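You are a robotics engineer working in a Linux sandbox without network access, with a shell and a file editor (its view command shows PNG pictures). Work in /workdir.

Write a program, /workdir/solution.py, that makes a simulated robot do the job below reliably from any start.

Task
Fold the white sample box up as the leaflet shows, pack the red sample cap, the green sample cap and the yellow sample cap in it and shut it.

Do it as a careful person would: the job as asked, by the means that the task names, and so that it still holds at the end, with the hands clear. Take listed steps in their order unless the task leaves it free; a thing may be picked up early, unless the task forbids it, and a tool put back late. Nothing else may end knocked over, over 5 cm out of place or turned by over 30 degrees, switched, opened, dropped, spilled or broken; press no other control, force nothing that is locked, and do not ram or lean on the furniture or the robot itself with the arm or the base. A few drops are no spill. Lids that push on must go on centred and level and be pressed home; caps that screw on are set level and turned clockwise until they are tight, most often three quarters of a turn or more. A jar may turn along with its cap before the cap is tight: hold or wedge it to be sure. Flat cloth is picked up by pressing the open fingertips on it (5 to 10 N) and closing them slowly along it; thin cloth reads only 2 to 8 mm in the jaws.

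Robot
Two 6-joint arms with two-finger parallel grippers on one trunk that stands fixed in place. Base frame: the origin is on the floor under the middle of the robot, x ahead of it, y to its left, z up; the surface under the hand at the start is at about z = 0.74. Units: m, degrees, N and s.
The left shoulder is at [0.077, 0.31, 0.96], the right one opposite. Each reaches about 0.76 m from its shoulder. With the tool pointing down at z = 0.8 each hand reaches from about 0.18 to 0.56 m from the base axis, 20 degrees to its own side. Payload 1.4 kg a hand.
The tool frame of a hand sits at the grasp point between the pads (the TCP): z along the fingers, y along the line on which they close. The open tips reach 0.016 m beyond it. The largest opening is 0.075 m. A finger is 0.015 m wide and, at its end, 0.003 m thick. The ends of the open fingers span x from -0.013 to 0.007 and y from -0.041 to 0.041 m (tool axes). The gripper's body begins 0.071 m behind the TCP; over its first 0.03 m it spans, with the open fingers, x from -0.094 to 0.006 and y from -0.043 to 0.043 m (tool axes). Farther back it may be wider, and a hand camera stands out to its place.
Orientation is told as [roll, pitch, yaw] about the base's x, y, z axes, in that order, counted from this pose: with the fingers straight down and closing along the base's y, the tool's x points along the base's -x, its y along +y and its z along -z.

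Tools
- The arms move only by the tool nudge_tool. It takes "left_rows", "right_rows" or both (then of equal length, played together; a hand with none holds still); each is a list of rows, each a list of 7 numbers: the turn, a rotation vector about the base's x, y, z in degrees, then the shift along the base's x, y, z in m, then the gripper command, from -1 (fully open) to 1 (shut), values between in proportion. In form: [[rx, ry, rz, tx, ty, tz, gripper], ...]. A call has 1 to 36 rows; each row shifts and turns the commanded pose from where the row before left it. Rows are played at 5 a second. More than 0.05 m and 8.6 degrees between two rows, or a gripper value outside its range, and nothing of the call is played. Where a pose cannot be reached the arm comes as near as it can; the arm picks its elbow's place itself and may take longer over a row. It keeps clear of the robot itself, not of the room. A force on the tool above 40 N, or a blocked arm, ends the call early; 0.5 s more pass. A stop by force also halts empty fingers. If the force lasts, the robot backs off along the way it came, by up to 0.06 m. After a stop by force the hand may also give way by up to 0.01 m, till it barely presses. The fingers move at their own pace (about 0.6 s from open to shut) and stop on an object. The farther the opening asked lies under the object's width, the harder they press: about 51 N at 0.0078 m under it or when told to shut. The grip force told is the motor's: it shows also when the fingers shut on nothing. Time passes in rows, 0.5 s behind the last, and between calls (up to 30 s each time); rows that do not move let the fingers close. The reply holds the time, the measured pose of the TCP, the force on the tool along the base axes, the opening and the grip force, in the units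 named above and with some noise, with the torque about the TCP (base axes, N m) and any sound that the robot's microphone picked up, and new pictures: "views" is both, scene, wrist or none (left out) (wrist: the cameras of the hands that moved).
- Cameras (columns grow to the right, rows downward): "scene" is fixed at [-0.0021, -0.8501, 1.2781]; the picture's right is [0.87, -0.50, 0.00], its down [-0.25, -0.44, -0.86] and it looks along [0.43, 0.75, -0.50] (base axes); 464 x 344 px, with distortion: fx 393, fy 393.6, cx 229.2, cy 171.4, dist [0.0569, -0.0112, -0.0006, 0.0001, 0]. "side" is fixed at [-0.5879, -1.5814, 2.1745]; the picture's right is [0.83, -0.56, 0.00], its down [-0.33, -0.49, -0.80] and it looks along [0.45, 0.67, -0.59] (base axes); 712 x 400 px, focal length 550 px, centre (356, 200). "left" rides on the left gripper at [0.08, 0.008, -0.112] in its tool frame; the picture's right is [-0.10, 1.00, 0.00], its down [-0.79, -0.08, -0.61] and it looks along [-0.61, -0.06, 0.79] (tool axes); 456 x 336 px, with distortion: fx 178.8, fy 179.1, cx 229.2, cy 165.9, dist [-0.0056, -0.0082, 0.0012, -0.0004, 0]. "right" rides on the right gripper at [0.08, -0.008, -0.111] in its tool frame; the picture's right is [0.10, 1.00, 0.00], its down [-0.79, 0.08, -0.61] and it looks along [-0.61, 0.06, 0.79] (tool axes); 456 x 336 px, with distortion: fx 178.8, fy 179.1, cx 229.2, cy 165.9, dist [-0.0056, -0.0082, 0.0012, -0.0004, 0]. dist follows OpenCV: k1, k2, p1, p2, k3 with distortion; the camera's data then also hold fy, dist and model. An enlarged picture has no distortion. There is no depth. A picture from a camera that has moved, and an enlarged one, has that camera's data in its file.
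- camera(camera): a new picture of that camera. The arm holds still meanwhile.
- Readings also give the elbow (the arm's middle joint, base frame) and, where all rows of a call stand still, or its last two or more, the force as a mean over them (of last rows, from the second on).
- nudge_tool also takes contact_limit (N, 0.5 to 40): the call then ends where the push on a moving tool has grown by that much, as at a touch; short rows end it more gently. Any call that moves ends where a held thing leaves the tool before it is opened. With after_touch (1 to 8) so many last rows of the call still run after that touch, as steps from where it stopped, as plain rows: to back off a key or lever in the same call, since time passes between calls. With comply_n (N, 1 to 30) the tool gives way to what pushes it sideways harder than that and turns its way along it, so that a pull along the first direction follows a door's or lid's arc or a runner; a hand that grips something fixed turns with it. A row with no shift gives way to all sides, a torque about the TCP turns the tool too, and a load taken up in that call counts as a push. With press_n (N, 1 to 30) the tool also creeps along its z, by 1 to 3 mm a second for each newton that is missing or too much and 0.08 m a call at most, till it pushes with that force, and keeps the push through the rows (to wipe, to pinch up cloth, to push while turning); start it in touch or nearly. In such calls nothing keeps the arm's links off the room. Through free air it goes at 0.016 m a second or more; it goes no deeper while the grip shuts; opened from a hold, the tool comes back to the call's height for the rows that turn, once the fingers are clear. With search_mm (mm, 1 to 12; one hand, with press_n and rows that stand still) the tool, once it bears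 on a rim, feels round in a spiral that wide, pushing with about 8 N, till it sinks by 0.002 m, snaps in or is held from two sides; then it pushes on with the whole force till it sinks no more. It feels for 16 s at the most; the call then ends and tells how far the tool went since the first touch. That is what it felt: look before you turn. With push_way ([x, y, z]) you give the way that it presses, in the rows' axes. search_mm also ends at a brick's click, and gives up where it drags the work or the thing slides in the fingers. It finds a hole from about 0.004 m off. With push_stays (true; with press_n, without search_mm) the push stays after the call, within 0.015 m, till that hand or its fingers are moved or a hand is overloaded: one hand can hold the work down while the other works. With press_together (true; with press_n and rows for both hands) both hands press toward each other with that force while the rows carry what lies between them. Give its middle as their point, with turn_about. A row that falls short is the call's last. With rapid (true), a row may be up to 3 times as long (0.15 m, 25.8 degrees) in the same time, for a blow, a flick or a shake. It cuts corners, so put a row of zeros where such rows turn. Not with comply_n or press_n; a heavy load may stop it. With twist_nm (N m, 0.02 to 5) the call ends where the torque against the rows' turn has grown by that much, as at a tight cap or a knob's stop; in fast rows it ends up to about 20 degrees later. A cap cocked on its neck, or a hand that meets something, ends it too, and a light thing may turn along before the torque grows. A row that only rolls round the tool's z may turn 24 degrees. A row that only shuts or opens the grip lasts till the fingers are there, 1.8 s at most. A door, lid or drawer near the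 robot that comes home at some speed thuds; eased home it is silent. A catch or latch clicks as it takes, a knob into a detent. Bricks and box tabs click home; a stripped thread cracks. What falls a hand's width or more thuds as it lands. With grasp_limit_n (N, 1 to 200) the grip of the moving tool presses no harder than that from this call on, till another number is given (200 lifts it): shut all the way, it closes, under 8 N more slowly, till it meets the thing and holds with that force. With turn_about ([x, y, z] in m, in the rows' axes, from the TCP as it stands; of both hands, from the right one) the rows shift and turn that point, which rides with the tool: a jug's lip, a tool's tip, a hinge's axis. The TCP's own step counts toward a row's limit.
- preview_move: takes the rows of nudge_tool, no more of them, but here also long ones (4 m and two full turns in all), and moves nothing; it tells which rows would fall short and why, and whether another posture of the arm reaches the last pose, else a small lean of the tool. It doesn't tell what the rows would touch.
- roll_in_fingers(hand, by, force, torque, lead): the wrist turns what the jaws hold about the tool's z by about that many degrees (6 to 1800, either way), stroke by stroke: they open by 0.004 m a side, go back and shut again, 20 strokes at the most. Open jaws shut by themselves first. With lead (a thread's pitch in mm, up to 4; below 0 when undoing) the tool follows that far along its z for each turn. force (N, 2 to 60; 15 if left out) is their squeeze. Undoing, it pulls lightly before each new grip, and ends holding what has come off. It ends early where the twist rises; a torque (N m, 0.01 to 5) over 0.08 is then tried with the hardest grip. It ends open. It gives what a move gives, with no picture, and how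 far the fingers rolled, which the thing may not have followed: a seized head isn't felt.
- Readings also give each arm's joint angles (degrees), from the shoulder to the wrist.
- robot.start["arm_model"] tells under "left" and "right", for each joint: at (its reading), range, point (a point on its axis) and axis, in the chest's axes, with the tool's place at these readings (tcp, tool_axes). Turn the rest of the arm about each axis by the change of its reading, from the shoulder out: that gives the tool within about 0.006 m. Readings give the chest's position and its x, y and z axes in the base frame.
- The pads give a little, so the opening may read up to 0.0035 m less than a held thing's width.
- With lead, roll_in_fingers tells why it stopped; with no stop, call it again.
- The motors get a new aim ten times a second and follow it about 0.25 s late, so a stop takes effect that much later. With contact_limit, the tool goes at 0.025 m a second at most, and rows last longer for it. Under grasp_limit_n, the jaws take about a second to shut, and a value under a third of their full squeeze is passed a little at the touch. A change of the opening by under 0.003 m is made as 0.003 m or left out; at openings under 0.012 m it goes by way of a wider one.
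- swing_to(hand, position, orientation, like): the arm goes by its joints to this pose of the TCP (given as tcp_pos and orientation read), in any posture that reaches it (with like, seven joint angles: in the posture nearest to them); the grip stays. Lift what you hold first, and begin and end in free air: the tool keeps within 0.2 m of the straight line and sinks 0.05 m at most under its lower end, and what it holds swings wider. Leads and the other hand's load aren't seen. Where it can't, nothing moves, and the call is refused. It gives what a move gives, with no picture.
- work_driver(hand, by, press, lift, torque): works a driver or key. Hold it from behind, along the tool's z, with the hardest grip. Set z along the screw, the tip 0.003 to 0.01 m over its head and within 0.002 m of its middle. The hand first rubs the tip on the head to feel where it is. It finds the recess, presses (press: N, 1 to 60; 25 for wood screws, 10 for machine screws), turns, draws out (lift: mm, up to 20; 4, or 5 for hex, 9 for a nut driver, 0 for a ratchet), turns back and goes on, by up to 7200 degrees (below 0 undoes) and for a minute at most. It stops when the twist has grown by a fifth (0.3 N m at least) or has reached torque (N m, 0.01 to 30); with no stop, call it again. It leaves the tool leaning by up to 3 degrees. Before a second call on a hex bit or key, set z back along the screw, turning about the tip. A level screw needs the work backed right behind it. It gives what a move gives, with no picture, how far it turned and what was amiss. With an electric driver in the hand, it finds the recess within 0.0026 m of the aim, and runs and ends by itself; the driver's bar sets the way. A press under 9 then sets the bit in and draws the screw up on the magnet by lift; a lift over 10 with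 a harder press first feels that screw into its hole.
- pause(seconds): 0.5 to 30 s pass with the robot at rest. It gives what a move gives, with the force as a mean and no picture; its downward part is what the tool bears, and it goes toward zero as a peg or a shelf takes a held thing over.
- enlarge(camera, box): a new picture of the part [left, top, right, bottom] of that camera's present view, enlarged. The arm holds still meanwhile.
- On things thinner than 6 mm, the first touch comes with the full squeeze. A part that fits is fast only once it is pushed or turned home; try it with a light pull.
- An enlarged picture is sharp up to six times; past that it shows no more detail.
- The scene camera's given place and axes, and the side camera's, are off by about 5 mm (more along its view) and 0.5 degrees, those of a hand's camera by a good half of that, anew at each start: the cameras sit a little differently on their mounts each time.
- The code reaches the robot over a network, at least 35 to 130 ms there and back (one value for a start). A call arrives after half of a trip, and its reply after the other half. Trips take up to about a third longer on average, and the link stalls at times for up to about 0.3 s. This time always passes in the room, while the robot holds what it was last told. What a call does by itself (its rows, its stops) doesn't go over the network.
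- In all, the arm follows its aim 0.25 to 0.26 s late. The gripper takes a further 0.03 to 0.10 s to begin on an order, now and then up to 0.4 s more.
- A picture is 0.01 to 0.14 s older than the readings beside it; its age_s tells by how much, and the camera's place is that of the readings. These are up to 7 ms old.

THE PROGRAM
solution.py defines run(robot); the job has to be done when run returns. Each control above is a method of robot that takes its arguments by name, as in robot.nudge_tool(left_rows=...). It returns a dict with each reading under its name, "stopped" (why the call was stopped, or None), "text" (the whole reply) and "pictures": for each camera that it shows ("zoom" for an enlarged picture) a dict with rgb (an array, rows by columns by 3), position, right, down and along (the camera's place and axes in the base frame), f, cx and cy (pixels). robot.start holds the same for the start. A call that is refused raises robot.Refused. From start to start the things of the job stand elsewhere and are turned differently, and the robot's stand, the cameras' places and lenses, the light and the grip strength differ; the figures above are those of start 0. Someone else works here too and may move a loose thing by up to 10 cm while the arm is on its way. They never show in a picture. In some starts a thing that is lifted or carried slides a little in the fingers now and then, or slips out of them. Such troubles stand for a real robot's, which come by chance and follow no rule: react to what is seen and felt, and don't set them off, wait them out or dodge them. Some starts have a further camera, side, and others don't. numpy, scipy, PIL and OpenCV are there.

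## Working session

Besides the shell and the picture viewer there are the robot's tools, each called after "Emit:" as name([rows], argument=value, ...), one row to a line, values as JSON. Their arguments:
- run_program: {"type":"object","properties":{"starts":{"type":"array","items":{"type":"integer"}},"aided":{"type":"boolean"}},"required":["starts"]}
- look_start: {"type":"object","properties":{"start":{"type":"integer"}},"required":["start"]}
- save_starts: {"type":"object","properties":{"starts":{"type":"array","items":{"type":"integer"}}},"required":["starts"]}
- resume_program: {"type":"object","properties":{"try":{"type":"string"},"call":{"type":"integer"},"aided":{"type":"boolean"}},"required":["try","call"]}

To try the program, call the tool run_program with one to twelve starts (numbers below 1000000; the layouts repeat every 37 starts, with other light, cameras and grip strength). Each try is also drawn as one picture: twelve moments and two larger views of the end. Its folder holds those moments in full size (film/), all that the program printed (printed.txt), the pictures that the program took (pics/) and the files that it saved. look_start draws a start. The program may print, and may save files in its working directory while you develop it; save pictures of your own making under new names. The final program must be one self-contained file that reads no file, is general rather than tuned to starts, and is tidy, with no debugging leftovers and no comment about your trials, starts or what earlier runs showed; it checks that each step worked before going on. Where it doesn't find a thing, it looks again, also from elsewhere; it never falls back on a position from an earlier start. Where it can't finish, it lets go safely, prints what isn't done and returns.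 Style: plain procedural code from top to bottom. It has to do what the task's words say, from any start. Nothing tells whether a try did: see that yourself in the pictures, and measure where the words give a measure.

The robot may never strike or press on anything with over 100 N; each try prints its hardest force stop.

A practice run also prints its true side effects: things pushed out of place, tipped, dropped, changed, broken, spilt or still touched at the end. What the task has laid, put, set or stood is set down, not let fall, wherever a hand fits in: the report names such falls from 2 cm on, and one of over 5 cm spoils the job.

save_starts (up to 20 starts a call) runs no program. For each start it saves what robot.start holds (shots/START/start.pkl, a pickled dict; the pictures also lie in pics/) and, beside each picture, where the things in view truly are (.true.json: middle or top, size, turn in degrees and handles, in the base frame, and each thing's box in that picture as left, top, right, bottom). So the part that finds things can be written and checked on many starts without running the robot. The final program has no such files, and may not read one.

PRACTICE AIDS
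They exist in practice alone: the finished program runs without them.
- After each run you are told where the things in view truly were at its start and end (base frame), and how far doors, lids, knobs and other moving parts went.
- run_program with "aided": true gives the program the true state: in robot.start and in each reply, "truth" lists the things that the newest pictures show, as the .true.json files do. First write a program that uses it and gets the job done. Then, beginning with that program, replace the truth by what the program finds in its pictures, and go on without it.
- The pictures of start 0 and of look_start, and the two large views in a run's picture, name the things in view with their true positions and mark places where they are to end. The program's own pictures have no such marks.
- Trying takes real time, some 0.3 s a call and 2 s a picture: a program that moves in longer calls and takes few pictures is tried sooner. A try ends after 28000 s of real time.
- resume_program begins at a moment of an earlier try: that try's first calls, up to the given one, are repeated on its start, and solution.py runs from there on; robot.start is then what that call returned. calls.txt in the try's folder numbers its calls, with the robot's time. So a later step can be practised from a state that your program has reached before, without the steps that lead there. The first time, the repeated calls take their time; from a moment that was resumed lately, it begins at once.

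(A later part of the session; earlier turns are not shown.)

```bash
cd /workdir; cat src/d_table.py
```

```text
# ---------------------------------------------------------------- the table, and moving things about on it

LEANS, FAR_LEANS = (-8, 0, 7, 13, 19, 25), (31, 37, 41, 44, 46, 48, 50, 52)


def overlook(h, y, far=False):
    a = from_table(vec(410, y, 190), pointing(180, (-22, 0))) if far else from_table(vec(270, y, 205), POINTING_DOWN)
    travel(h, a._replace(w=75))
    return take_view(h)


def find_box(views):
    """Fit the box in the views where it was last known, or else wherever it is."""
    may_have_moved(12, 4)
    for yaws in (None, np.arange(0, 360, 5)):
        for view in views:
            if absorb(view) if yaws is None else search(view, yaws):
                return sum(absorb(v) for v in views if v is not view) + 1
    return 0


def placed(polygons, B):
    return draw([apply(B, P) for P in polygons], GRID[0, 0], GRID.shape[:2]) > 0


def near(point, mm):
    return norm(GRID - point[:2], axis=-1) < mm


def value_at(image, P):
    return sample(image, (P[..., :2] - GRID[0, 0])[..., ::-1] / CELL)


def distance_to(mask):
    return cv2.distanceTransform((mask == 0).astype(np.uint8), cv2.DIST_L2, 5) * CELL


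def see_caps(views):
    """Take each cap's place from the view that shows it best; the colours that were seen."""
    seen = []
    for colour in COLOURS:
        middle, share = max((find_cap(view, colour) for view in views), key=lambda found: found[1])
        if share > 0.45:
            S.caps[colour] = middle
            seen.append(colour)
    return seen


def survey():
    """Find the box, the caps, the table's edges and where it is bare."""
    views = [make_view(h, S.robot.start['pictures'][h]) for h in HANDS[::-1]]
    for far in (False, True):
        views += [overlook(h, y, far) for h, y in (('left', 330), ('right', -80), ('right', -330), ('left', 80))]
        if not find_box(views):
            continue
        card = placed(card_corners(S.angle), box_frame())
        bare = grown(card, 10) | (sum(from_above(view, view.brown) for view in views) > 0.5)
        bare = cv2.morphologyEx(bare.astype(np.uint8), cv2.MORPH_OPEN, np.ones((3, 3), np.uint8))
        labels = cv2.connectedComponents(bare)[1]
        S.bare = labels == np.median(labels[card])
        front_face = np.median(GRID_X[S.bare.argmax(0)][S.bare.sum(0) > 30])
        S.edge = front_face + 10 + 0.12 * max(front_face - 190, 0)
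        S.right_end = np.median(GRID_Y[S.bare.argmax(1)][S.bare.sum(1) > 100])
        if len(see_caps(views)) == len(COLOURS):
            break
    else:
        raise Failed('the box and the three caps were not all found')
    for middle in S.caps.values():
        S.bare |= near(middle, 52) & (GRID[..., 0] > S.edge)
    things = ~S.bare & (np.abs(GRID[..., 0] - S.edge - 160) < 145) & (GRID[..., 1] > 100)
    things = cv2.morphologyEx(things.astype(np.uint8), cv2.MORPH_OPEN, np.ones((5, 5), np.uint8))
    choose_spots(GRID_Y[things.any(0).argmax()])


def choose_spots(left_end):
    """Where the box is worked on. The near side lies either well on the table or well over its edge."""
    x = max(402, S.edge + 168) if S.edge < 258 else max(385, S.edge + 78)
    y = np.clip(S.right_end + 375, -175, -125)
    S.tray_spot, S.front_spot, S.packing_spot = vec(x, y, 180), vec(x, -115, 180), vec(x, -15, 180)
    S.lid_spot = vec(x, np.clip(left_end - 190, -15, 30), 180)


def is_at(spot, mm, degrees):
    return norm(S.estimate[:2] - spot[:2]) < mm and abs(wrap(S.estimate[2] - spot[2])) < degrees


def between(a, b, t):
    """A pose of the card on its way from a to b, turning about its middle."""
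    middle = 80 * Y
    yaw = a[2] + t * wrap(b[2] - a[2])
    p = (1 - t) * apply(flat_frame(*a), middle) + t * apply(flat_frame(*b), middle) - rot(yaw * Z) @ middle
    return vec(*p[:2], yaw)


def stations(goal):
    """The poses by which the card gets to a goal; a wide turn is made over the table's front edge."""
    start = S.estimate[:3].copy()
    turn = wrap(goal[2] - start[2])
    if abs(turn) < 60:
        return [start, goal]
    pivot = vec(max(310, S.edge + 65), -170)
    yaws = start[2] + np.linspace(0, turn, int(abs(turn) / 40) + 2)[:-1]
    return [start] + [vec(*(pivot - rot(yaw * Z) @ (80 * Y))[:2], yaw) for yaw in yaws] + [goal]


def needed_room():
    """Where no cap's middle may be: on the card's way to the spot for folding, and where the hands work there."""
    poses = stations(S.tray_spot)
    room = np.zeros(GRID.shape[:2], bool)
    for a, b in zip(poses, poses[1:]):
        for t in np.linspace(0, 1, 8):
            room |= placed(card_corners(S.angle), flat_frame(*between(a, b, t)))
    lanes = [np.array([(-x, y, 0), (x, y, 0), (x, 400, 0), (-x, 400, 0)]) for x, y in ((205, -200), (130, -262))]
    return grown(room, CAP_RADIUS + 15) | placed(lanes, flat_frame(*S.front_spot))


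def from_shoulder(h, P):
    return norm(P[..., :2] - S.arm[h].points[0][:2], axis=-1)


def toward_shoulder(h, P, turn=0, lean=0):
    """An orientation in the base frame with the camera toward the shoulder, turned from there, leaning its way."""
    d = S.arm[h].points[0][:2] - P[:2]
    return rot((np.degrees(np.arctan2(d[1], d[0])) + turn) * Z) @ pointing(0, (lean, 0))


def drag_points(a, b):
    """A point of the card for each hand that lies flat on the table and within reach at both poses."""
    F = panel_frames(S.angle)
    P = np.array([(x, y, 3) for x in np.arange(-120, 121, 20) for y in np.arange(-180, 341, 20)], float)
    flat = [(P[:, :2] @ p.normals.T < p.offsets - 8).all(1) for n, p in CARD.items() if F[n][2, 2] > 0.998]
    P = P[np.any(flat, 0)]
    if len(flat) < len(CARD):
        P = P[(np.abs(P[:, 0]) < 25) & (np.abs(np.abs(P[:, 1]) - 91) > 45)]
    ends = np.array([apply(flat_frame(*pose), P) for pose in (a, b)])
    off = ((ends[..., 0] < S.edge + 25) | (ends[..., 1] < S.right_end + 25)).any(0)
    cost = {}
    for h in HANDS:
        far = from_shoulder(h, ends)
        cost[h] = (np.maximum(far - 470, 0) + 2 * np.maximum(260 - far, 0)).max(0) + 1000 * (off | (far > 640).any(0))
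    apart = norm(P[:, None] - P, axis=-1)
    beside = (ends[:, :, None, 1] - ends[:, None, :, 1]).min(0)
    total = (cost['left'][:, None] + cost['right'] + 0.3 * np.maximum(330 - apart, 0)
             + 3 * np.maximum(180 - apart, 0) + 3 * np.maximum(130 - beside, 0))
    i, j = np.unravel_index(total.argmin(), total.shape)
    if total[i, j] > 500:
        raise Failed('the hands cannot reach the card to move it')
    return {'left': P[i], 'right': P[j]}


def drag(goal, force=7):
    """Slide the card over the table under a fingertip of each hand."""
    points, poses = drag_points(S.estimate[:3], goal), {}
    for h in HANDS:
        release(h)
    for h, P in points.items():
        ends = np.array([apply(flat_frame(*pose), P) for pose in (S.estimate[:3], goal)])
        lean = np.interp(from_shoulder(h, ends).max(), [440, 640], [0, 32])
        poses[h] = toward_shoulder(h, ends.mean(0), 0, lean)
    for h in HANDS[::-1]:
        hold(h, points[h], box_frame()[:3, :3].T @ poses[h], force)
    start, goals = S.estimate[:3].copy(), {h: [] for h in HANDS}
    ways = {h: apply(flat_frame(*goal), P) - apply(flat_frame(*start), P) for h, P in points.items()}
    for t in np.linspace(0, 1, int(max(map(norm, ways.values())) / 10) + 2):
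        S.estimate[:3] = between(start, goal, t)
        B = box_frame()[:3, :3].T
        for h in HANDS:
            S.holding[h] = Aim(points[h], B @ poses[h], F=force * (0.35 * B @ unit(ways[h]) - Z))
            goals[h].append(command(h, S.holding[h]))
    may_have_moved(8, 2)
    play(goals, wait=1)
    for h in HANDS:
        learn(h, S.holding[h], 0.8)
    play({h: [command(h, S.holding[h])] for h in HANDS}, step=6, wait=1)
    for h in HANDS:
        forget(h)
    aims, S.holding = S.holding, dict.fromkeys(HANDS)
    for part in (lambda a: a._replace(F=-force * Z), lambda a: shifted(a, 0), lambda a: shifted(a, 90 * Z)):
        play({h: [command(h, part(a))] for h, a in aims.items()})
    look('right')


def carry(goal):
    """Slide the folded tray by its front wall."""
    park('right')
    release('left')
    for lean in range(10, 31, 4):
        a = Aim(vec(0, -88.3, 30), pointing(0, (lean, -3)), 36)
        if in_reach('left', shifted(a, 60 * Z)) and in_reach('left', a):
            break
    travel('left', shifted(a, 60 * Z))
    look('left')
    settle('left', shifted(a, 40 * Z))
    move('left', a, wait=1)
    a = a._replace(w=0)
    move('left', a, wait=5, grasp_limit_n=20)
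    if not 4 < opening('left') < 16:
        raise Mishap('the front wall is not in the jaws')
    start, goals = S.estimate[:3].copy(), []
    for t in np.linspace(0, 1, 8)[1:]:
        S.estimate[:3] = start + t * vec(*(goal - start)[:2], wrap(goal[2] - start[2]))
        goals.append(command('left', a._replace(F=-Z)))
    may_have_moved(5, 3)
    play({'left': goals}, step=15, wait=1)
    settle('left', a)
    a = a._replace(w=36)
    move('left', a, wait=3, grasp_limit_n=200)
    move('left', shifted(a, 70 * Z))
    look('left')


def obstacles(but):
    """Distances to all that stands on the table but one cap, and to what is taller than a cap."""
    tall = cv2.morphologyEx((~S.bare & (GRID[..., 0] > S.edge + 10)).astype(np.uint8), cv2.MORPH_OPEN, np.ones((3, 3), np.uint8))
    tall = (tall > 0) | placed([P for P in card_corners(S.angle) if P[:, 2].max() > 25], box_frame())
    caps = [near(middle, CAP_RADIUS) for colour, middle in S.caps.items() if colour != but]
    return distance_to(np.any(caps + [tall], 0)), distance_to(tall)


def cap_grip(colour, middle, floor, lean):
    """The aim round a cap at that place with the most room for the hand, and that room.

    At the end of the arm's reach the cap is taken short of its middle.
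    """
    low, tall = obstacles(colour)
    best, most = None, -np.inf
    for turn in sorted(range(-110, 111, 10), key=abs):
        R = toward_shoulder('left', middle, turn, lean)
        a = from_table(vec(*middle, floor + 7 + (lean / 16) ** 2) + 2 * max(lean - 44, 0) * unit(R[:, 0] * [1, 1, 0]), R)
        P = apply(wanted_pose(a), np.vstack([finger_points(72), CAMERA_BODY])) - S.estimate[3] * Z
        room = min(value_at(low, P[P[:, 2] < 32]).min(), value_at(tall, P[P[:, 2] < 64]).min(), trunk_gap(a) - 22, 22)
        room -= 2 * max(5 - room, 0) + abs(turn) / 15
        if room > most and in_reach('left', a) and in_reach('left', shifted(a, 75 * Z)):
            best, most = a, room
    return best, most


def best_lean(colour, goal, floor, leans):
    """A cap is taken and set down with the same lean, so that it stays level. None if no lean reaches both places."""
    rooms = [sum(cap_grip(colour, *place, lean)[1] for place in ((S.caps[colour], 0), (goal, floor)))
             - abs(lean - 8) / 5 - 3 * max(lean - 44, 0) for lean in leans]
    return leans[np.argmax(rooms)] if np.isfinite(max(rooms)) else None


def see_cap(colour, a):
    """Where a cap is now, seen with the left hand from this aim or else from above the table."""
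    travel('left', a)
    if colour in see_caps([take_view('left')]):
        return S.caps[colour]
    for y, far in ((S.caps[colour][1], False), (300, False), (60, True), (260, True), (-60, False)):
        if colour in see_caps([overlook('left', np.clip(y, -60, 380), far)]):
            return S.caps[colour]
    raise Mishap('the %s cap is nowhere to be seen' % colour)


def take_cap(colour, place, leans):
    """Bring the hand over a cap until the cap is seen where the hand is, and grip it. Gives the hand's lean."""
    park('right')
    release('left')
    for _ in range(5):
        planned, lean = S.caps[colour], best_lean(colour, *place(), leans)
        if lean is None:
            return None
        a = cap_grip(colour, planned, 0, lean)[0]._replace(w=75)
        seen = see_cap(colour, shifted(a, 70 * Z))
        if norm(seen - planned) < 12:
            a = shifted(a, box_frame()[:3, :3].T @ vec(*(seen - planned)))
            settle('left', shifted(a, 32 * Z))
            see_caps([take_view('left')])
            if norm(S.caps[colour] - seen) < 7:
                break
    else:
        raise Mishap('the %s cap is not where it was seen' % colour)
    move('left', a, step=10, wait=1)
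    move('left', a._replace(w=0), wait=6, grasp_limit_n=12)
    if not holds_cap():
        raise Mishap('the %s cap is not in the jaws' % colour)
    return lean


def holds_cap():
    return 46 < opening('left') < 63 and S.sent['left'][1] == 0


def bring_cap(colour, goal, floor, lean, height):
    """Carry the cap in the left hand at that height to above a place; gives the aim for setting it down."""
    a = cap_grip(colour, goal, floor, lean)[0]
    if a is None:
        raise Mishap('the place for the %s cap is out of reach' % colour)
    travel('left', shifted(a, height * Z), clear=height)
    return a


def move_cap(colour, place, height, leans, into_box=False):
    """Move a cap to the place that `place()` gives. After a mishap on the way it is put back. False if out of reach."""
    lean = take_cap(colour, place, leans)
    if lean is None:
        return False
    here, origin = Aim(where('left'), hand_in_box('left')[:3, :3]), S.caps[colour]
    goal, floor = place()
    try:
        move('left', shifted(here, height * Z), step=15)
        a = bring_cap(colour, goal, floor, lean, height)
        if into_box:
            look('left')
            before, goal = goal, place()[0]
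            if norm(goal - before) > 20:
                raise Mishap('the box has been moved')
            a = bring_cap(colour, goal, floor, lean, height)
    except Mishap:
        S.caps[colour] = origin
        if holds_cap():
            set_down(bring_cap(colour, origin, 0, lean, height), height)
        raise
    S.caps[colour] = goal
    set_down(a, height)
    return True


def set_down(a, height):
    settle('left', shifted(a, max(32, height - 25) * Z))
    settle('left', shifted(a, 8 * Z), times=1, step=10)
    move('left', a._replace(F=-Z), step=4, wait=1)
    a = a._replace(w=70)
    move('left', a, wait=3, grasp_limit_n=200)
    move('left', shifted(a, 75 * Z), step=15)
    glance('left')


def caps_in_the_way():
    room = needed_room()
    return [colour for colour, middle in S.caps.items() if value_at(room, middle) > 0.5]


def put_aside(colour):
    def place():
        gap = np.minimum(obstacles(colour)[0], GRID[..., 0] - S.edge + 15) - CAP_RADIUS
        far = from_shoulder('left', GRID)
        cost = (0.1 * norm(GRID - S.caps[colour], axis=-1) - np.minimum(gap, 35) + 10 * np.maximum(12 - gap, 0)
                + 0.5 * np.maximum(far - 480, 0) + np.maximum(270 - far, 0) + 1000 * (grown(needed_room(), 12) | ~S.bare))
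        if cost.min() > 200:
            raise Failed('there is no room to put the %s cap aside' % colour)
        return GRID[np.unravel_index(cost.argmin(), cost.shape)], 0

    if not move_cap(colour, place, 40, LEANS + FAR_LEANS):
        raise Mishap('the %s cap is out of reach' % colour)
```

```bash
cd /workdir; cat src/e_fold.py
```

```text
# ---------------------------------------------------------------- folding the tray

def outward(name):
    return vec(*-CARD[name].normals[0])


def known(*names):
    return not any(n in S.unknown for n in names)


def pinch(name, C, L, R0, level, top):
    """Pin the card behind a flat panel's hinge with one fingertip, pinch the panel's edge and tilt it up."""
    h, d, w = 'right', outward(name), 75

    def aim(x, z, tilt, w, force=0, jaws=None, share=0.):
        R = rot(tilt * np.cross(d, Z)) @ R0
        tip = fingertip(R, -d, w)
        at = tip * [1, 1 - 2 * share, 1]
        return Aim(C + x * d + z * Z + R @ (at - tip), R, w if jaws is None else jaws, -force * Z, at)

    x = L + 6 - w
    travel(h, aim(x, 70, level, w))
    look(h)
    settle(h, aim(x, 13, level, w), step=25)
    move(h, aim(x, 3, level, w, 2, share=0.5), step=3, wait=1)
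    move(h, aim(x, 3, level, w, 21, share=0.3), wait=1)
    expect(name, 10, anywhere=(0, 40))
    move(h, aim(x, 3, level, w, 21, 0, 0.3), wait=7, grasp_limit_n=14)
    w = opening(h)
    x = (where(h, fingertip(R0, -d, w)) - C) @ d
    forget(h)
    move(h, *[aim(x, 3, tilt, w, 21, 0) for tilt in np.linspace(-1, top, 9)], step=30, turn=5, wait=1)
    move(h, aim(x, 3, top, 75, 6), step=40, wait=1)
    move(h, aim(x - 4, 12, top, 75), aim(x - 4, 30, 10, 75), aim(x + 50, 85, 0, 75), grasp_limit_n=200)
    may_have_moved(8, 3)
    inspect(h)
    return w


def crease(name, C, L, R, top):
    """Pinch a panel until its edge stays off the table. Where the pinning fingertip slid, it gets more of the load."""
    level = -2.3
    for _ in range(4):
        if S.angle[name] >= 9 or overhangs(name, C, L):
            return
        park('left')
        release('right')
        level += 1.3 if pinch(name, C, L, R, level, top) < L + 9 else -0.8
    if S.angle[name] < 9:
        raise Mishap('a panel does not come up')


def overhangs(name, C, L):
    return apply(box_frame(), C + L * outward(name))[0] < S.edge


def can_be_lifted(name, C, L):
    """A panel's edge has to stand well out over the table's, or lie well on the table and clear of the robot."""
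    x = apply(box_frame(), C + L * outward(name))[0]
    return x < S.edge - 12 or x > max(S.edge + 16, 252) or S.angle[name] > 25


def push_over(h, name, C, L, R, w, end, push, presses=(), dwell=0):
    """Lift a panel by its edge with one finger's pad, fold it over to `end` and press the fold down.

    Once the panel is well up, the push slants toward the fingertip that holds the card, lest the card turn about it.
    """
    d, r = outward(name), L - 10
    at, along = fingertip(R, d, w), np.cross(Z, d)
    slant = np.clip((S.holding[other(h)].P - C) @ along / 200, -0.3, 0.3) * along

    def aim(x, z, F=vec()):
        return Aim(C + x * d + z * Z, R, w, F, at)

    def by_edge(angle, under, off=0., F=vec()):
        c, s = cos_sin(angle)
        return aim(L * c + 3 * s - 0.75 + off + under * R[:, 2] @ d, L * s - under, F)

    def arc(angle):
        c, s = cos_sin(angle)
        if angle > 90:
            F = np.interp(angle, [60, 160], [32, 39]) * push / r * (c * Z + s * (slant - d))
            return aim(r * c + 3 * s, 3 + r * s - 3 * c, F)
        F = np.interp(angle, [start, start + 12, 40, 60, 85], [-1, 1, 1.5, 1.5, 0]) * Z
        F += np.interp(angle, [60, 75], [1, 0.8]) * push * (np.clip((angle - 55) / 20, 0, 1) * slant - d)
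        return by_edge(angle, np.interp(angle, [55, 75, 90], [12, 14, 9]), 0, F)

    c, s = cos_sin(S.angle[name])
    travel(h, aim(L * c + 12, max(80, L * s + 25)))
    look(h)
    start, (c, s) = min(S.angle[name], 27), cos_sin(S.angle[name])
    move(h, aim(L * c + 10, L * s + 12))
    settle(h, aim(L * c + 7, max(6, L * s - 10)), step=12)
    expect(name, 0.57 * end, anywhere=(0, 130))
    if L * s < 42:
        angle = np.degrees(np.arctan2(s, c))
        under = 12 if overhangs(name, C, L) else min(12, L * s + 2)
        move(h, by_edge(angle, under, 6, -Z), step=4, wait=1)
        move(h, by_edge(angle, under, 0, -push * d - Z), step=12, wait=1)
        move(h, *map(arc, np.linspace(angle, 62, 11)[1:]), wait=1)
    trace(h, [arc(a) for a in np.linspace(end, 76, int((end - 76) / 14) + 1)[::-1] if cos_sin(a)[0] < c], gain=0.5, most=30)
    forget(h)
    for force in presses:
        z = max((where(h, at) - C)[2] - 5, 6)
        move(h, aim(2 - r, z, -force * (Z + 0.15 * d)), step=15, wait=1)
    if dwell:
        call('pause', seconds=dwell)
    back = [aim(r * c + 3, r * s + 6) for c, s in zip(*cos_sin(np.linspace(160 if presses else end, 90, 5)))]
    move(h, *back, aim(15, r + 5), aim(20, 90))


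def side_hand(s, y_left, y_right):
    """The hand that folds a panel on that side of the card, and its orientation; the other one holds the card down."""
    if s > 0:
        if not S.holding['right']:
            park('left')
        hold('right', vec(0, y_right, 3), pointing(0, (0, 25)), 25)
        return 'left', pointing(270, (0, -20), (13, 0))
    release('right')
    hold('left', vec(32, y_left, 3), pointing(0, (12, -29)), 20)
    return 'right', pointing(90, (0, 20), (-8, 0))


def fold_side(s, effort):
    name, C, L = ('side', s), vec(86.4 * s, 50), 51.6
    go_to(S.tray_spot, 25, 8, lambda: can_be_lifted(name, C, L))
    crease(name, C, L, pointing(90, (0, 10)), 27)
    h, R = side_hand(s, -52, 52)
    for t in (1, -1):
        expect(('ear', s, t), S.angle['ear', s, t], 1)
    push_over(h, name, C * [1, -s, 1], L, R, 75, 135, 5.5, (11, 19, 27 + effort), 1 + 4 * effort)
    expect(name, 90, anywhere=(0, 130))
    for t in (1, -1):
        expect(('ear', s, t), -39, anywhere=(-70, 30))
    inspect(h)


def finger_points(w):
    return np.vstack([A[:4] * t + A[4:] * (1 - t) for A in hand_parts(w)[:4] for t in np.linspace(0, 1, 8)])


def ear_hand(s, t):
    """The hand that works at a corner of the tray and its orientation there; the other one holds the floor down."""
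    go_to(S.tray_spot if t > 0 else S.front_spot, 28, 10)
    if t > 0:
        release('right')
        hold('left', vec(35, -52, 3), pointing(0, (12, -28)))
        return 'right', pointing(295, (0, 20))
    if not S.holding['right']:
        park('left')
    hold('right', vec(0, 30, 3), pointing(0, (0, 20)))
    return 'left', pointing(45, (0, -20)) if s > 0 else pointing(55, (18, -25))


def fold_ear(s, t, effort):
    """Sweep an ear round with the shut fingers, till it lies nearly against its side."""
    name, (h, upright) = ('ear', s, t), ear_hand(s, t)

    def aim(angle, more=0., force=0.):
        fingers = (finger_points(0) - TIP) @ R.T
        side = 90 - 13 * np.clip(angle / 90 - 1, 0, 1) ** 1.5
        F = panel_frames({**S.angle, ('side', s): side, name: angle})[name]
        off = (fingers[fingers[:, 2] < 22] @ F[:3, 2]).max() + more
        return Aim(apply(F, (117 * s, np.interp(angle, [-40, 30], [124, 134]) * t, -off)), R, 0, force * F[:3, 2])

    R = upright
    for _ in range(2):
        a = aim(S.angle[name], 12)
        R = eased(h, a._replace(R=upright), [a.P + 45 * Z], 21)
    travel(h, shifted(aim(S.angle[name], 12), 45 * Z))
    expect(name, S.angle[name], 6)
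    look(h)
    start = S.angle[name]
    settle(h, shifted(aim(start, 12), 33 * Z), times=1)
    move(h, aim(start, 12))
    expect(name, 90, anywhere=(-60, 130))
    expect(('side', s), 80, 8)
    angles = [*np.linspace(178, start + 10, int((178 - start) / 25) + 1)[::-1], 178]
    trace(h, [aim(a, 0, np.interp(a, [-40, 178], [0.3, 1.8 + 0.4 * effort])) for a in angles], most=30)
    if effort:
        call('pause', seconds=3 * effort)
    forget(h)
    move(h, *map(aim, np.linspace(158, 80, 4)), shifted(aim(75), 55 * Z))
    inspect(h)


def stand_side(s, effort):
    """Push a side that leans outward upright."""
    h, R = ear_hand(s, -1)
    out = Aim(vec(118 * s, -60 if s > 0 else -75, 38), R)
    travel(h, shifted(out, 50 * Z))
    expect(('side', s), 91, 5)
    move(h, out, Aim(out.P - (26 + 5 * effort) * s * X, R, F=-2.5 * s * X), wait=1)
    move(h, out, shifted(out, 55 * Z))
    look(h)


def crease_inner(effort):
    go_to(S.tray_spot, 30, 10)
    crease('inner', vec(45, -149.6), 50.4, pointing(0), 33)
    move('right', Aim(vec(0, -100, 120), pointing(0, (0, 20))), step=30)


def raise_front(effort):
    """Lift the front wall by the edge of the inner wall, so that it stays half up."""
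    h, R, L = ear_hand(1, -1)[0], pointing(0, (10, 0), (0, -12)), 104
    at = fingertip(R, -Y, 60)

    def aim(y, z, F=vec()):
        return Aim(vec(0, -91.6 - y, z), R, 60, F, at)

    def arc(angle):
        c, s = cos_sin(angle)
        F = 2.4 * min(1, (angle - 7) / 15) * vec(0, s, c) + np.interp(angle, [20, 60], [4, 0]) * vec(0, c, -s)
        return aim(L * c, L * s - np.interp(angle, [7, 45, 100], [10, 12, 25]), F)

    travel(h, aim(L + 10, 70))
    look(h)
    settle(h, aim(L + 9, 4), step=15)
    move(h, aim(L, 3, 4 * Y), step=12, wait=1)
    expect('front', 42, anywhere=(0, 80))
    expect('top', 2, 5)
    expect('inner', 15, 6)
    for first, last in ((7, 35), (35, 65), (65, 95)):
        move(h, *map(arc, np.linspace(first, last, 5)[1:]), wait=1)
        learn(h, arc(last), most=30)
    forget(h)
    move(h, aim(70, 75), aim(90, 75), aim(100, 115))
    inspect(h)


def roll_front(effort):
    """Push the front wall upright with one finger, roll the inner wall over it with the other, and work the tabs home."""
    h = ear_hand(1, -1)[0]

    def aim(y, z, lean, w, forward=0., up=0.):
        R = pointing(0, (15, 0), (0, -lean))
        return Aim(vec(0, y, z), R, w, vec(0, forward, up), fingertip(R, Y, w))

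    def arc(angle):
        (c, s), force = cos_sin(angle), np.interp(angle, [40, 60, 92], [0, 2.5, 4])
        return aim(-91.6 - 38 * c - 3 * s, 2 + 38 * s - 3 * c, np.interp(angle, [30, 90], [45, 60]), 0, force * s, force * c)

    travel(h, aim(-165, 110, 18, 0))
    look(h)
    move(h, aim(-195, 90, 45, 0), aim(-180, 40, 45, 0))
    settle(h, aim(-140, 18, 45, 0), times=1)
    expect('front', 52, anywhere=(20, 100))
    expect('top', 50, 15)
    expect('inner', 55, 20)
    over = [(-95, 52, 62, 19, 3.2, 1.5), (-86, 68, 62, 34, 2.6, 1.5), (-76, 82, 62, 50, 2.2, 1), (-68, 87, 60, 56, 2.2, -1),
            (-60, 81, 53, 58, 2.5, -2.5), (-55, 72, 45, 57, 2.7, -3.2), (-52, 62, 36, 54, 2.8, -3.7),
            (-51, 53, 27, 50, 3, -3.8), (-52, 44, 18, 46, 3.5, -3.5)]
    trace(h, [*map(arc, (45, 60, 75, 88)), *(aim(*p) for p in over)], most=50)
    move(h, aim(-55, 34, 10, 43, 2, -3.5), step=10)
    for force in (3, 6, 9, 12):
        move(h, aim(-57, 20, 3, 40, 0, -force), step=10, wait=1)
        if where(h)[2] < 25:
            break
    forget(h)
    clicks = S.clicks
    for squeeze in (7, 12, 25):
        move(h, aim(-76, 30, 0, 30), steady=False, step=8, wait=1)
        move(h, aim(-83, 30, 0, 12)._replace(w=0), steady=False, step=4, wait=6, grasp_limit_n=squeeze)
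        for lean, force in ((0, 8), (0, 14), (-8, 10), (10, 10), (-10, 6), (10, 2), (0, 2)):
            if S.clicks == clicks:
                move(h, aim(-84, max(where(h)[2] - 4, 14), lean, 0, 0, -force), steady=False, turn=4, step=10, wait=1)
        if S.clicks > clicks:
            break
        move(h, aim(-77, where(h)[2], 0, 24), steady=False, wait=3)
    move(h, aim(-72, 18, 0, 32), steady=False, wait=2, grasp_limit_n=200)
    move(h, aim(-72, 100, 0, 32))
    if S.clicks > clicks:
        expect_locked()
    inspect(h)
    if front_locked():
        expect_locked()


def expect_locked():
    for name, angle in (('front', 90), ('top', 81), ('inner', 98)):
        expect(name, angle, 2)


def front_locked():
    """Unless its tabs hold it, the front wall springs halfway back."""
    return known('front') and S.angle['front'] > 80


def go_to(spot, mm, degrees, suits=lambda: True):
    """See to it that the box is at a spot, with no cap where the hands work."""
    if not front_locked():
        for colour in caps_in_the_way():
            put_aside(colour)
    for moves_left in (3, 2, 1, 0):
        if is_at(spot, mm, degrees) and suits():
            return
        if moves_left and front_locked():
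            carry(spot)
        elif moves_left:
            for goal in stations(spot)[1:]:
                drag(goal)
    raise Mishap('the box did not get to its place')
```

```bash
cd /workdir; cat src/f_lid.py src/z_run.py; cat dev/build.py dev/hook.py
```

```text
# ---------------------------------------------------------------- packing, and the lid

PLACES = (vec(0, 42), vec(-36, -20), vec(36, -20))


def in_box(colour):
    return apply(inv(box_frame()), vec(*S.caps[colour]))[:2]


def is_packed(colour):
    x, y = in_box(colour)
    return abs(x) < 46 and -42 < y < 60


def pack(colour, effort):
    def place():
        others = [in_box(c) for c in COLOURS if c != colour]
        P = max(PLACES, key=lambda P: min(62, *norm(P[:2] - others, axis=1)))
        return apply(box_frame(), P)[:2], 3

    go_to(S.packing_spot, 35, 15)
    if not move_cap(colour, place, 72, LEANS, into_box=True):
        put_aside(colour)


def fold_wing(s, effort):
    name, C, L = ('wing', s), vec(82 * s, 276), 43.5
    go_to(S.lid_spot, 25, 8, lambda: can_be_lifted(name, C, L))
    crease(name, C, L, pointing(90, (0, 10)), 25)
    h, R = side_hand(s, 174, 306)
    push_over(h, name, vec(82, 208) if s > 0 else C, L, R, 75, 160, 4.5, (7 + 2 * effort,), 1 + 3 * effort)
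    inspect(h)


def fold_flap(effort):
    C, L = vec(0, 316), 43
    go_to(S.lid_spot, 30, 10)
    crease('flap', C, L, pointing(0), 25)
    release('right')
    travel('right', Aim(vec(0, 340, 110), pointing(0, (0, 8)), 35))
    hold('left', vec(5, 188, 3), pointing(0, (12, -34)), 16)
    push_over('right', 'flap', C, L, pointing(0, (0, 8)), 35, 125 + 10 * effort, 4.8)
    inspect('right')


def across(angle):
    return vec(0, *cos_sin(angle))


def on_lid(angle, along, off=0.):
    """A point along the lid, and off its inner face, when back wall and lid together have turned by that angle."""
    return vec(0, 91.6, 1.5) + 51 * across(min(90, 0.84 * angle)) + along * across(angle) + off * across(angle + 90)


def lid_angle():
    return S.angle['back'] + S.angle['lid']


def steady_tray():
    """Rest the left hand's fingers on the front wall, out of the lid's way."""
    a = Aim(vec(0, -85, 55), pointing(90, (0, -43)), at=vec(-18, 0, 3))
    release('left')
    travel('left', shifted(a, 50 * Z))
    look('left')
    settle('left', shifted(a, 10 * Z))
    move('left', a._replace(F=-2 * Z), step=4, wait=1)
    move('left', a._replace(F=vec(0, 1.5, -11)), step=15, wait=1)


def lift_lid(effort):
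    """Raise the lid by its flap, so that it stays off the table."""
    def aim(angle, w=0, force=0.):
        R = pointing(0, (min(25, 0.6 * angle), 0), (0, 90 - 0.8 * angle - S.angle['flap']))
        return Aim(on_lid(angle, 173.4) + 24 * across(angle + S.angle['flap']), R, w, force * across(angle + 90))

    start = lid_angle()
    travel('right', shifted(aim(start, 36), 55 * Z))
    look('right')
    settle('right', shifted(aim(start, 36), 35 * across(start + S.angle['flap'])), times=1)
    move('right', aim(start, 36), wait=1)
    move('right', aim(start), wait=5, grasp_limit_n=12)
    if not 0.3 < opening('right') < 9:
        raise Mishap('the flap is not in the jaws')
    expect('back', 10, anywhere=(0, 60))
    expect('lid', 3, anywhere=(-20, 40))
    move('right', *[aim(a, 0, 0.7) for a in np.linspace(start, 55, 9)[1:]], wait=15)
    move('right', *map(aim, (44, 33, 22)), wait=1)
    move('right', aim(22, 40), wait=2, grasp_limit_n=200)
    move('right', shifted(aim(22, 40), 45 * across(22 + S.angle['flap'])))
    inspect('right')


def swing_lid():
    """Push the lid over from behind; the hand opens as it goes, so that one finger stays behind the back wall."""
    def aim(angle):
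        R, w = pointing(0, (0, np.interp(angle, [50, 110], [45, 25]))), np.interp(angle, [55, 110], [0, 54])
        along = np.interp(angle, [50, 120], [150, 48])
        P = on_lid(angle, along, -4) if angle > 45 else on_lid(angle, 173.4) - 45 * across(45) - 5 * across(135)
        way = across(angle + 90 if angle < 120 else np.interp(angle, [120, 140], [235, 265]))
        return Aim(P, R, w, np.interp(angle, [0, 90, 180], [40, 120, 190]) / along * way, fingertip(R, -Y, w))

    edge = Aim(vec(0, 316), pointing(0, (0, 45)))
    travel('right', shifted(edge, vec(0, 45, 72)))
    settle('right', shifted(edge, vec(0, 20, 6.5)))
    move('right', shifted(edge, vec(0, -20, 5.5)), step=10, wait=1)
    expect('back', 50, anywhere=(0, 100))
    expect('lid', 50, anywhere=(-10, 100))
    trace('right', map(aim, (25, 45, 65, 85, 103, 120, 133, 145, 154)), gain=0.6, most=30)


def tuck():
    """Bend the flap in between the left hand's fingers and lower the lid, while the right hand backs the box."""
    def aim(angle, w, lean, forward=0., down=0.):
        R = pointing(0, (8, 0), (0, -lean))
        return Aim(on_lid(angle, 148.4, -2), R, w, vec(0, forward, -down), fingertip(R, Y, w))

    def behind(force):
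        return Aim(vec(0, 95, 42), pointing(0, (0, 25)), F=-force * Y)

    forget('left')
    move('left', *[Aim(vec(0, y, z), pointing(90, (0, -43)), at=vec(6, 0, 16)) for y, z in ((-66, 63), (-66, 70), (-140, 80))])
    travel('left', shifted(aim(146, 52, 15), vec(0, -60, 15)))
    settle('left', aim(146, 52, 15))
    move('left', aim(157, 52, 15, 0, 1.2), step=10, wait=1)
    forget('right')
    move('right', shifted(behind(0), vec(0, 15, 48)), shifted(behind(0), 13 * Y))
    settle('right', shifted(behind(0), 7 * Y), times=1)
    for *step, back in ((157, 44, 18, 2, 1.5, 2), (157, 39, 25, 4, 2.5, 4), (166, 39, 25, 4, 2.5, 4), (175, 39, 25, 4, 2.5, 4),
                        (176, 55, 10, 0, 1.5, 0), (181, 60, 5, 0, 3, 0.5), (181, 60, 5, 0, 9, 2)):
        play({'left': [command('left', aim(*step))], 'right': [command('right', behind(back))]}, step=10, wait=1)
    call('pause', seconds=5)
    move('right', shifted(behind(0), vec(0, 35, 8)), shifted(behind(0), vec(0, 55, 90)))
    move('left', aim(178, 60, 5), aim(174, 60, 5), step=4, wait=1)
    move('left', aim(150, 60, 5))
    expect('back', 88, anywhere=(30, 100))
    expect('lid', 90, anywhere=(20, 100))
    inspect('left')


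def shut_lid(effort):
    go_to(S.lid_spot, 30, 10)
    steady_tray()
    if lid_angle() < 8:
        lift_lid(effort)
    swing_lid()
    tuck()


# ---------------------------------------------------------------- the job

def begin(robot):
    S.__dict__.clear()
    S.robot, S.reading, S.clicks = robot, robot.start, 0
    S.arm = {h: arm_model(robot.start, h) for h in HANDS}
    S.sent = {h: (read_pose(h), 75) for h in HANDS}
    S.bias = {h: np.zeros(6) for h in HANDS}
    S.holding, S.held_at, S.lost = dict.fromkeys(HANDS), None, dict.fromkeys(HANDS, False)
    S.mount, S.mounts_seen = {}, {h: [] for h in HANDS}
    S.estimate = np.r_[400, 0, 180, TABLE_Z, np.zeros(48)].astype(float)
    S.cov = np.diag(np.r_[100, 100, 30, 6, ARM_SPREAD, ARM_SPREAD] ** 2)
    S.angle, S.doubt, S.unknown = dict.fromkeys(HINGES, 0.), dict.fromkeys(HINGES, 0.), {}
    S.edge, S.caps = 0, {}


def recover():
    """Free both hands and see afresh where the box and the caps are."""
    back_off()
    y = S.estimate[1]
    views = [overlook('left', 330), overlook('right', np.clip(y - 60, -330, -80)), overlook('right', -380),
             overlook('left', np.clip(y + 150, 0, 200))]
    if not find_box(views):
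        raise Mishap('the box is not seen')
    see_caps(views)


def achieve(what, done, action, *arguments, tries=5, needed=True):
    """Do a step, with more effort each time, until its result is seen."""
    upset = False
    for effort in range(tries + 1):
        try:
            if upset:
                recover()
            upset = False
            if done():
                return
            if effort < tries:
                action(*arguments, min(effort, 2))
        except Mishap as trouble:
            print('Trouble before %s: %s' % (what, trouble))
            upset = True
    if needed or upset:
        raise Failed('could not see to it that ' + what)


def folded(name, least):
    return lambda: known(name) and S.angle[name] >= least


def clear_caps():
    achieve('the caps are out of the way', lambda: not caps_in_the_way(), lambda _: put_aside(caps_in_the_way()[0]), tries=8)


def do_job():
    survey()
    clear_caps()
    achieve('the card lies where it is folded', lambda: is_at(S.tray_spot, 12, 4), lambda _: go_to(S.tray_spot, 12, 4))
    for s in (1, -1):
        achieve('a side is up', folded(('side', s), 84), fold_side, s)
    for s in (-1, 1):
        achieve('a back ear is in', folded(('ear', s, 1), 78), fold_ear, s, 1)
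    achieve('the inner wall is off the table', folded('inner', 9), crease_inner)
    for s in (-1, 1):
        achieve('a front ear is in', folded(('ear', s, -1), 84), fold_ear, s, -1)
    for s in (1, -1):
        achieve('a side is upright', folded(('side', s), 85), stand_side, s, tries=2, needed=False)
    achieve('the front wall is up', folded('front', 30), raise_front)
    achieve('the tabs are locked', front_locked, roll_front)
    achieve('the tray stands by the caps', lambda: is_at(S.packing_spot, 25, 10), lambda _: go_to(S.packing_spot, 25, 10))
    for colour in COLOURS:
        achieve('the %s cap is packed' % colour, lambda: is_packed(colour), pack, colour, tries=6)
    for s in (1, -1):
        achieve('a wing is up', folded(('wing', s), 90), fold_wing, s)
    achieve('the flap is up', folded('flap', 48), fold_flap)
    achieve('the lid is shut', lambda: known('back', 'lid') and lid_angle() > 170, shut_lid, tries=1)


def run(robot):
    begin(robot)
    try:
        do_job()
        print('The box is folded, packed and shut.')
    except (Failed, Mishap) as trouble:
        print('The job is not finished:', trouble)
    back_off()
"""build.py [final] | [last=N] [from=RUN:STEP|RUN:vCALL] [quiet] [extra=file]"""
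import sys,glob,pickle
src=''.join(open(f).read() for f in sorted(glob.glob('/workdir/src/*.py')))
A=dict((a.split('=')+[1])[:2] for a in sys.argv[1:])
if 'final' not in A:
    run,step=A.get('from',':0').split(':')
    if run:
        run=glob.glob('/workdir/runs/'+(run.replace('.','_start') if '.' in run else run+'*'))[0].split('/')[-1]
        if step[0]=='v': print('resume',run,'call',step[1:]); step='-'+step[1:]
        else: print('resume',run,'call',pickle.load(open('/workdir/runs/%s/ck.pkl'%run,'rb'))[int(step)]['n'])
    src+='\nFROM_RUN,FROM_STEP,LAST_STEP,VERBOSE=%r,%s,%s,%s\n'%(run,step,A.get('last',99),'quiet' not in A)+open('/workdir/dev/hook.py').read()
    if 'extra' in A: src+=open(A['extra']).read()
compile(src,'solution.py','exec'); open('/workdir/solution.py','w').write(src)


# ================================================================ DEV HOOK (not part of the final program)
import pickle as _pk, sys as _sys, time as _time, os as _os, traceback as _tb
np.set_printoptions(suppress=True, linewidth=220)
D = SimpleNamespace(n=0, truth=None, log=open('log.txt', 'w'), ck={}, views=[], step=0, rows=[])
def P_(*a): print(*a); L_(*a)
def L_(*a): print(*a, file=D.log); D.log.flush()
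_SHORT = {('side', 1): 'rs', ('side', -1): 'ls', ('ear', 1, -1): 'rfe', ('ear', 1, 1): 'rbe', ('ear', -1, -1): 'lfe', ('ear', -1, 1): 'lbe',
          'front': 'fw', 'top': 'wt', 'inner': 'iw', 'back': 'bw', 'lid': 'l', 'flap': 'lf', ('wing', 1): 'rlw', ('wing', -1): 'llw'}
def _truth(r):
    if 'truth' not in r: return None
    L = r['truth'] if isinstance(r['truth'], list) else r['truth']['things']
    return {''.join(w[0] for w in t['name'].replace('white sample box', '').split()) if 'white sample box' in t['name'] else t['name']: t for t in L}
def _stack():
    return '/'.join(f.name for f in _tb.extract_stack()[:-2] if f.name in globals() and f.name[0] != '_' and f.name not in ('run', 'do_job', 'achieve', 'call', 'play', 'move'))
_call = call
def call(name, **kw):
    r = _call(name, **kw); D.n += 1
    D.rows.append((D.n, name, _stack(), {k: v for k, v in kw.items()}, {k: v for k, v in r.items() if k not in ('pictures', 'text', 'truth')}, S.estimate.copy(), dict(S.angle), dict(S.sent)))
    if 'truth' in r: D.truth = _truth(r)
    if r.get('stopped'): L_('#%d STOP' % D.n, _stack(), r['stopped'][:90])
    for k in r:
        if 'heard' in k: (L_ if 'click' in r[k] else P_)('#%d HEARD' % D.n, _stack(), r[k])
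        if 'reach' in k: L_('#%d REACH' % D.n, _stack(), k[:50], str(r[k])[:110])
    if name == 'swing_to': L_('  #%d SWING' % D.n, _stack(), kw['hand'][0], ((np.array(r[kw['hand'] + '_tcp_pos']) - kw['position']) * 1000).round(0))
    if name == 'nudge_tool':
        L_('  #%d' % D.n, _stack(), *['%s %s w%.0f F%s' % (h[0], where(h).round(0), opening(h), (np.array(r[h + '_contact_force']) @ box_frame()[:3, :3]).round(0)) for h in HANDS if h + '_rows' in kw])
    return r
_learn = learn
def learn(h, a, *k, **kw):
    L_('     lag', h[0], (a.P - where(h, a.at)).round(1), 'aim', a.P.round(0)); return _learn(h, a, *k, **kw)
def state(T=None):
    out = 'box %.0f,%.0f,%.0f' % (*S.estimate[:2], S.estimate[2] % 360)
    if T and '' in T: out += ' (%.0f,%.0f,%.0f)' % (*np.array(T['']['centre'][:2]) * 1000, T['']['yaw'] % 360)
    for n, k in _SHORT.items():
        t = T.get(k, {}).get('now') if T else None
        if abs(S.angle[n]) > 1 or n in S.unknown or (t is not None and abs(t) > 1):
            out += ' %s=%.0f%s%s' % (k, S.angle[n], '?' * (n in S.unknown), '' if t is None or abs(t - S.angle[n]) < 2.5 else '(%.0f)' % t)
    return out
_make_view = make_view
def make_view(h, picture):
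    v = _make_view(h, picture); v.truth = D.truth; v.n = D.n; v.picture = picture; v.reading = {k: x for k, x in S.reading.items() if k not in ('pictures', 'text', 'truth')}
    D.views.append(dict(n=D.n, h=h, picture={k: x for k, x in picture.items() if k != 'rgb'} | dict(png=cv2.imencode('.png', picture['rgb'])[1]), reading=v.reading, truth=D.truth, stack=_stack(), S=_snap())); return v
_best_fit = best_fit
def best_fit(*a, **k):
    D.fit = _best_fit(*a, **k); return D.fit
_absorb = absorb
def absorb(view):
    ok = _absorb(view); L_('#%d SEE' % view.n, view.h[0], _stack(), 'ok' if ok else 'NO', '%d/%.2f' % (D.fit.hits, D.fit.share), state(view.truth)); return ok
_see_caps = see_caps
def see_caps(views):
    seen = _see_caps(views); T = views[-1].truth or {}
    L_('#%d CAPS' % D.n, *['%s %s%s' % (c, S.caps[c].round(0), (np.array(T[c + ' sample cap']['centre'][:2]) * 1000).round(0) if c + ' sample cap' in T else '') for c in seen]); return seen
def _snap(): return _pk.dumps({k: v for k, v in S.__dict__.items() if k not in ('robot', 'reading', 'holding', 'bare')} | dict(holding={h: a and tuple(a) for h, a in S.holding.items()}))
_achieve = achieve
def achieve(what, done, action, *a, **k):
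    D.step += 1
    if D.step < FROM_STEP: return
    if D.step > LAST_STEP: raise SystemExit
    D.ck[D.step] = dict(n=D.n, S=_snap(), bare=S.bare, reading={k: x for k, x in S.reading.items() if k not in ('pictures', 'text', 'truth')})
    n = D.n; L_('==== step', D.step, 'call', D.n, what); count = [0]
    def act(*x): count[0] += 1; return action(*x)
    try: _achieve(what, done, act, *a, **k)
    finally:
        L_('%d@%d %s x%d:' % (D.step, n, what, count[0]), state(D.truth))
        if VERBOSE: print('%d@%d %s x%d:' % (D.step, n, what, count[0]), state(D.truth))
        elif count[0] > 1: print('%d@%d x%d' % (D.step, n, count[0]))
_survey = survey
def survey():
    if FROM_STEP: return
    _survey(); (P_ if VERBOSE else L_)('edge %.0f right %.0f' % (S.edge, S.right_end), S.tray_spot, S.lid_spot, state(D.truth), {c: m.round(0).tolist() for c, m in S.caps.items()})
_begin = begin
def begin(robot):
    if not FROM_STEP:
        D.truth = _truth(robot.start); return _begin(robot)
    k = _pk.load(open('/workdir/runs/%s/ck.pkl' % FROM_RUN, 'rb')); D.ck = {i: v for i, v in k.items() if i < FROM_STEP or FROM_STEP < 0}
    k = k[FROM_STEP] if FROM_STEP > 0 else dict([v for v in _pk.load(open('/workdir/runs/%s/views.pkl' % FROM_RUN, 'rb')) if v['n'] == -FROM_STEP][0], bare=k[max(k)]['bare'])
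    S.__dict__.update(_pk.loads(k['S'])); S.holding = {h: a and Aim(*a) for h, a in S.holding.items()}
    S.robot, S.reading, S.bare, D.n = robot, k['reading'], k['bare'], k['n']
    S.__dict__.setdefault('lost', dict.fromkeys(HANDS, True)); S.__dict__.setdefault('front_spot', vec(S.tray_spot[0], -115, 180))
_run = run
def run(robot):
    try: _run(robot)
    except SystemExit: pass
    finally:
        _pk.dump(D.ck, open('ck.pkl', 'wb')); _pk.dump(D.rows, open('rows.pkl', 'wb')); _pk.dump(D.views, open('views.pkl', 'wb'))
        P_('calls', D.n, 'clock', S.reading['clock'])
import builtins; _print = builtins.print
def print(*a, **k):
    if not k and str(a[0])[:7] in ('Trouble', 'While b', 'The job'): a = ('#%d' % D.n, ' '.join(map(str, a))[:130]); _print(*a, file=D.log)
    _print(*a, **k)
def T_(tag=''):
    call('camera', camera='scene'); P_(tag, ' '.join('%s%s F%s' % (h[0], where(h).round(0), (np.array(S.reading[h + '_contact_force']) @ box_frame()[:3, :3]).round(0)) for h in HANDS).replace('. ', ' ').replace('.]', ']').replace('  ', ' ').replace('  ', ' '),
       '(%.0f,%.0f,%.1f)' % (*np.array(D.truth['']['centre'][:2]) * 1000, D.truth['']['yaw'] % 360), *['%s=%.0f' % (k, D.truth[k]['now']) for k in _SHORT.values() if k in D.truth and abs(D.truth[k].get('now', 0)) > 1])
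```

```bash
cd /workdir; cp -r src /tmp/src_094; awk '/^def roll_front/,/^def expect_locked/' /tmp/src_091/e_fold.py; cat dev/x6.py; cat dev/lg.sh dev/sm.sh; ls runs/093_start4 runs/094_start4; nproc
```

```text
def roll_front(effort):
    """Push the front wall upright with one finger, roll the inner wall over it with the other, and work the tabs home."""
    h = ear_hand(1, -1)[0]

    def aim(y, z, lean, w, forward=0., up=0.):
        R = pointing(0, (15, 0), (0, -lean))
        return Aim(vec(0, y, z), R, w, vec(0, forward, up), fingertip(R, Y, w))

    def arc(angle):
        (c, s), force = cos_sin(angle), np.interp(angle, [40, 60, 92], [0, 2.5, 4])
        return aim(-91.6 - 38 * c - 3 * s, 2 + 38 * s - 3 * c, np.interp(angle, [30, 90], [45, 60]), 0, force * s, force * c)

    travel(h, aim(-165, 110, 18, 0))
    look(h)
    move(h, aim(-195, 90, 45, 0), aim(-180, 40, 45, 0))
    settle(h, aim(-140, 18, 45, 0), times=1)
    expect('front', 52, anywhere=(20, 100))
    expect('top', 50, 15)
    expect('inner', 55, 20)
    over = [(-95, 52, 62, 19, 3.2, 1.5), (-86, 68, 62, 34, 2.6, 1.5), (-76, 82, 62, 50, 2.2, 1), (-68, 87, 60, 56, 2.2, -1),
            (-60, 81, 53, 58, 2.5, -2.5), (-55, 72, 45, 57, 2.7, -3.2), (-52, 62, 36, 54, 2.8, -3.7),
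            (-51, 53, 27, 50, 3, -3.8), (-52, 44, 18, 46, 3.5, -3.5)]
    trace(h, [*map(arc, (45, 60, 75, 88)), *(aim(*p) for p in over)], most=50)
    move(h, aim(-55, 34, 10, 43, 2, -3.5), step=10)
    for force in (3, 6, 9, 12):
        move(h, aim(-57, 20, 3, 40, 0, -force), step=10, wait=1)
        if where(h)[2] < 25:
            break
    forget(h)
    clicks = S.clicks
    for squeeze in (25, 14, 35):
        move(h, aim(-80, 18, 0, 12, 0, -2)._replace(w=0), steady=False, step=4, wait=5, grasp_limit_n=squeeze)
        for lean in (-8, 10, -10, 10, -12, 8, -15, 0):
            if S.clicks == clicks:
                move(h, aim(-86, 15, lean, 0, 0, -2), steady=False, turn=4, wait=1)
        if S.clicks > clicks:
            break
        move(h, aim(-77, 15, 0, 20, 0, -4), steady=False, wait=3)
    move(h, aim(-72, 18, 0, 32), steady=False, wait=2, grasp_limit_n=200)
    move(h, aim(-72, 100, 0, 32))
    if S.clicks > clicks:
        expect_locked()
    inspect(h)
    if front_locked():
        expect_locked()


def expect_locked():
_play0 = play
def play(*a, **k):
    _play0(*a, **k)
    st=_stack()
    if st.endswith('roll_front') and where('left')[2] < 42 and where('left')[1] > -100:
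        call('camera', camera='scene'); T=D.truth
        P_('#%d' % D.n, where('left').round(0), 'w%.1f' % opening('left'), 'F', (np.array(S.reading['left_contact_force']) @ box_frame()[:3, :3]).round(0), *['%.0f' % T[k]['now'] if k in T else '-' for k in ('fw','wt','iw','ls')], 'click' * (S.clicks > D.c0))
_rf = roll_front
def roll_front(e):
    D.c0 = S.clicks; _rf(e); raise SystemExit
#!/bin/bash
# lg.sh RUN[.START] from to [grep]: log lines between two call numbers
r=${1/./_start}; [[ $1 == *.* ]] || r="$r*"
awk -v a=$2 -v b=$3 '{ if (match($0,/#[0-9]+/)) n=substr($0,RSTART+1,RLENGTH-1)+0; if (n>=a && n<=b) print }' /workdir/runs/$r/log.txt | grep -E "${4:-.}" | sed -E 's/  */ /g; s/\. / /g; s/\.\]/]/g; s/\[ /[/g; s/-0([] ])/0\1/g; s/[a-z_]+\/([a-z_]+\/[a-z_]+\/[a-z_]+)/\1/; s/hand out of reach, approached as far as the a?//' | cut -c1-${W:-150}
#!/bin/bash
# sm.sh RUN: one line per start: steps with more than one action, troubles, last state
for d in /workdir/runs/$1*; do echo "== $(basename $d): $(grep -E '^[0-9]+@' $d/log.txt | sed -E 's/^([0-9]+)@([0-9]+) .* x([0-9]+):.*/\1@\2x\3/' | grep -v 'x[01]$' | tr '\n' ' ')"; grep -E '^[0-9]+@' $d/log.txt | tail -1 | cut -c1-260; done
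runs/093_start4:
calls.txt
ck.pkl
film
film.png
log.txt
pics
printed.txt
rows.pkl
solution.py
views.pkl

runs/094_start4:
calls.txt
ck.pkl
film
film.png
log.txt
pics
printed.txt
rows.pkl
solution.py
views.pkl
2
```

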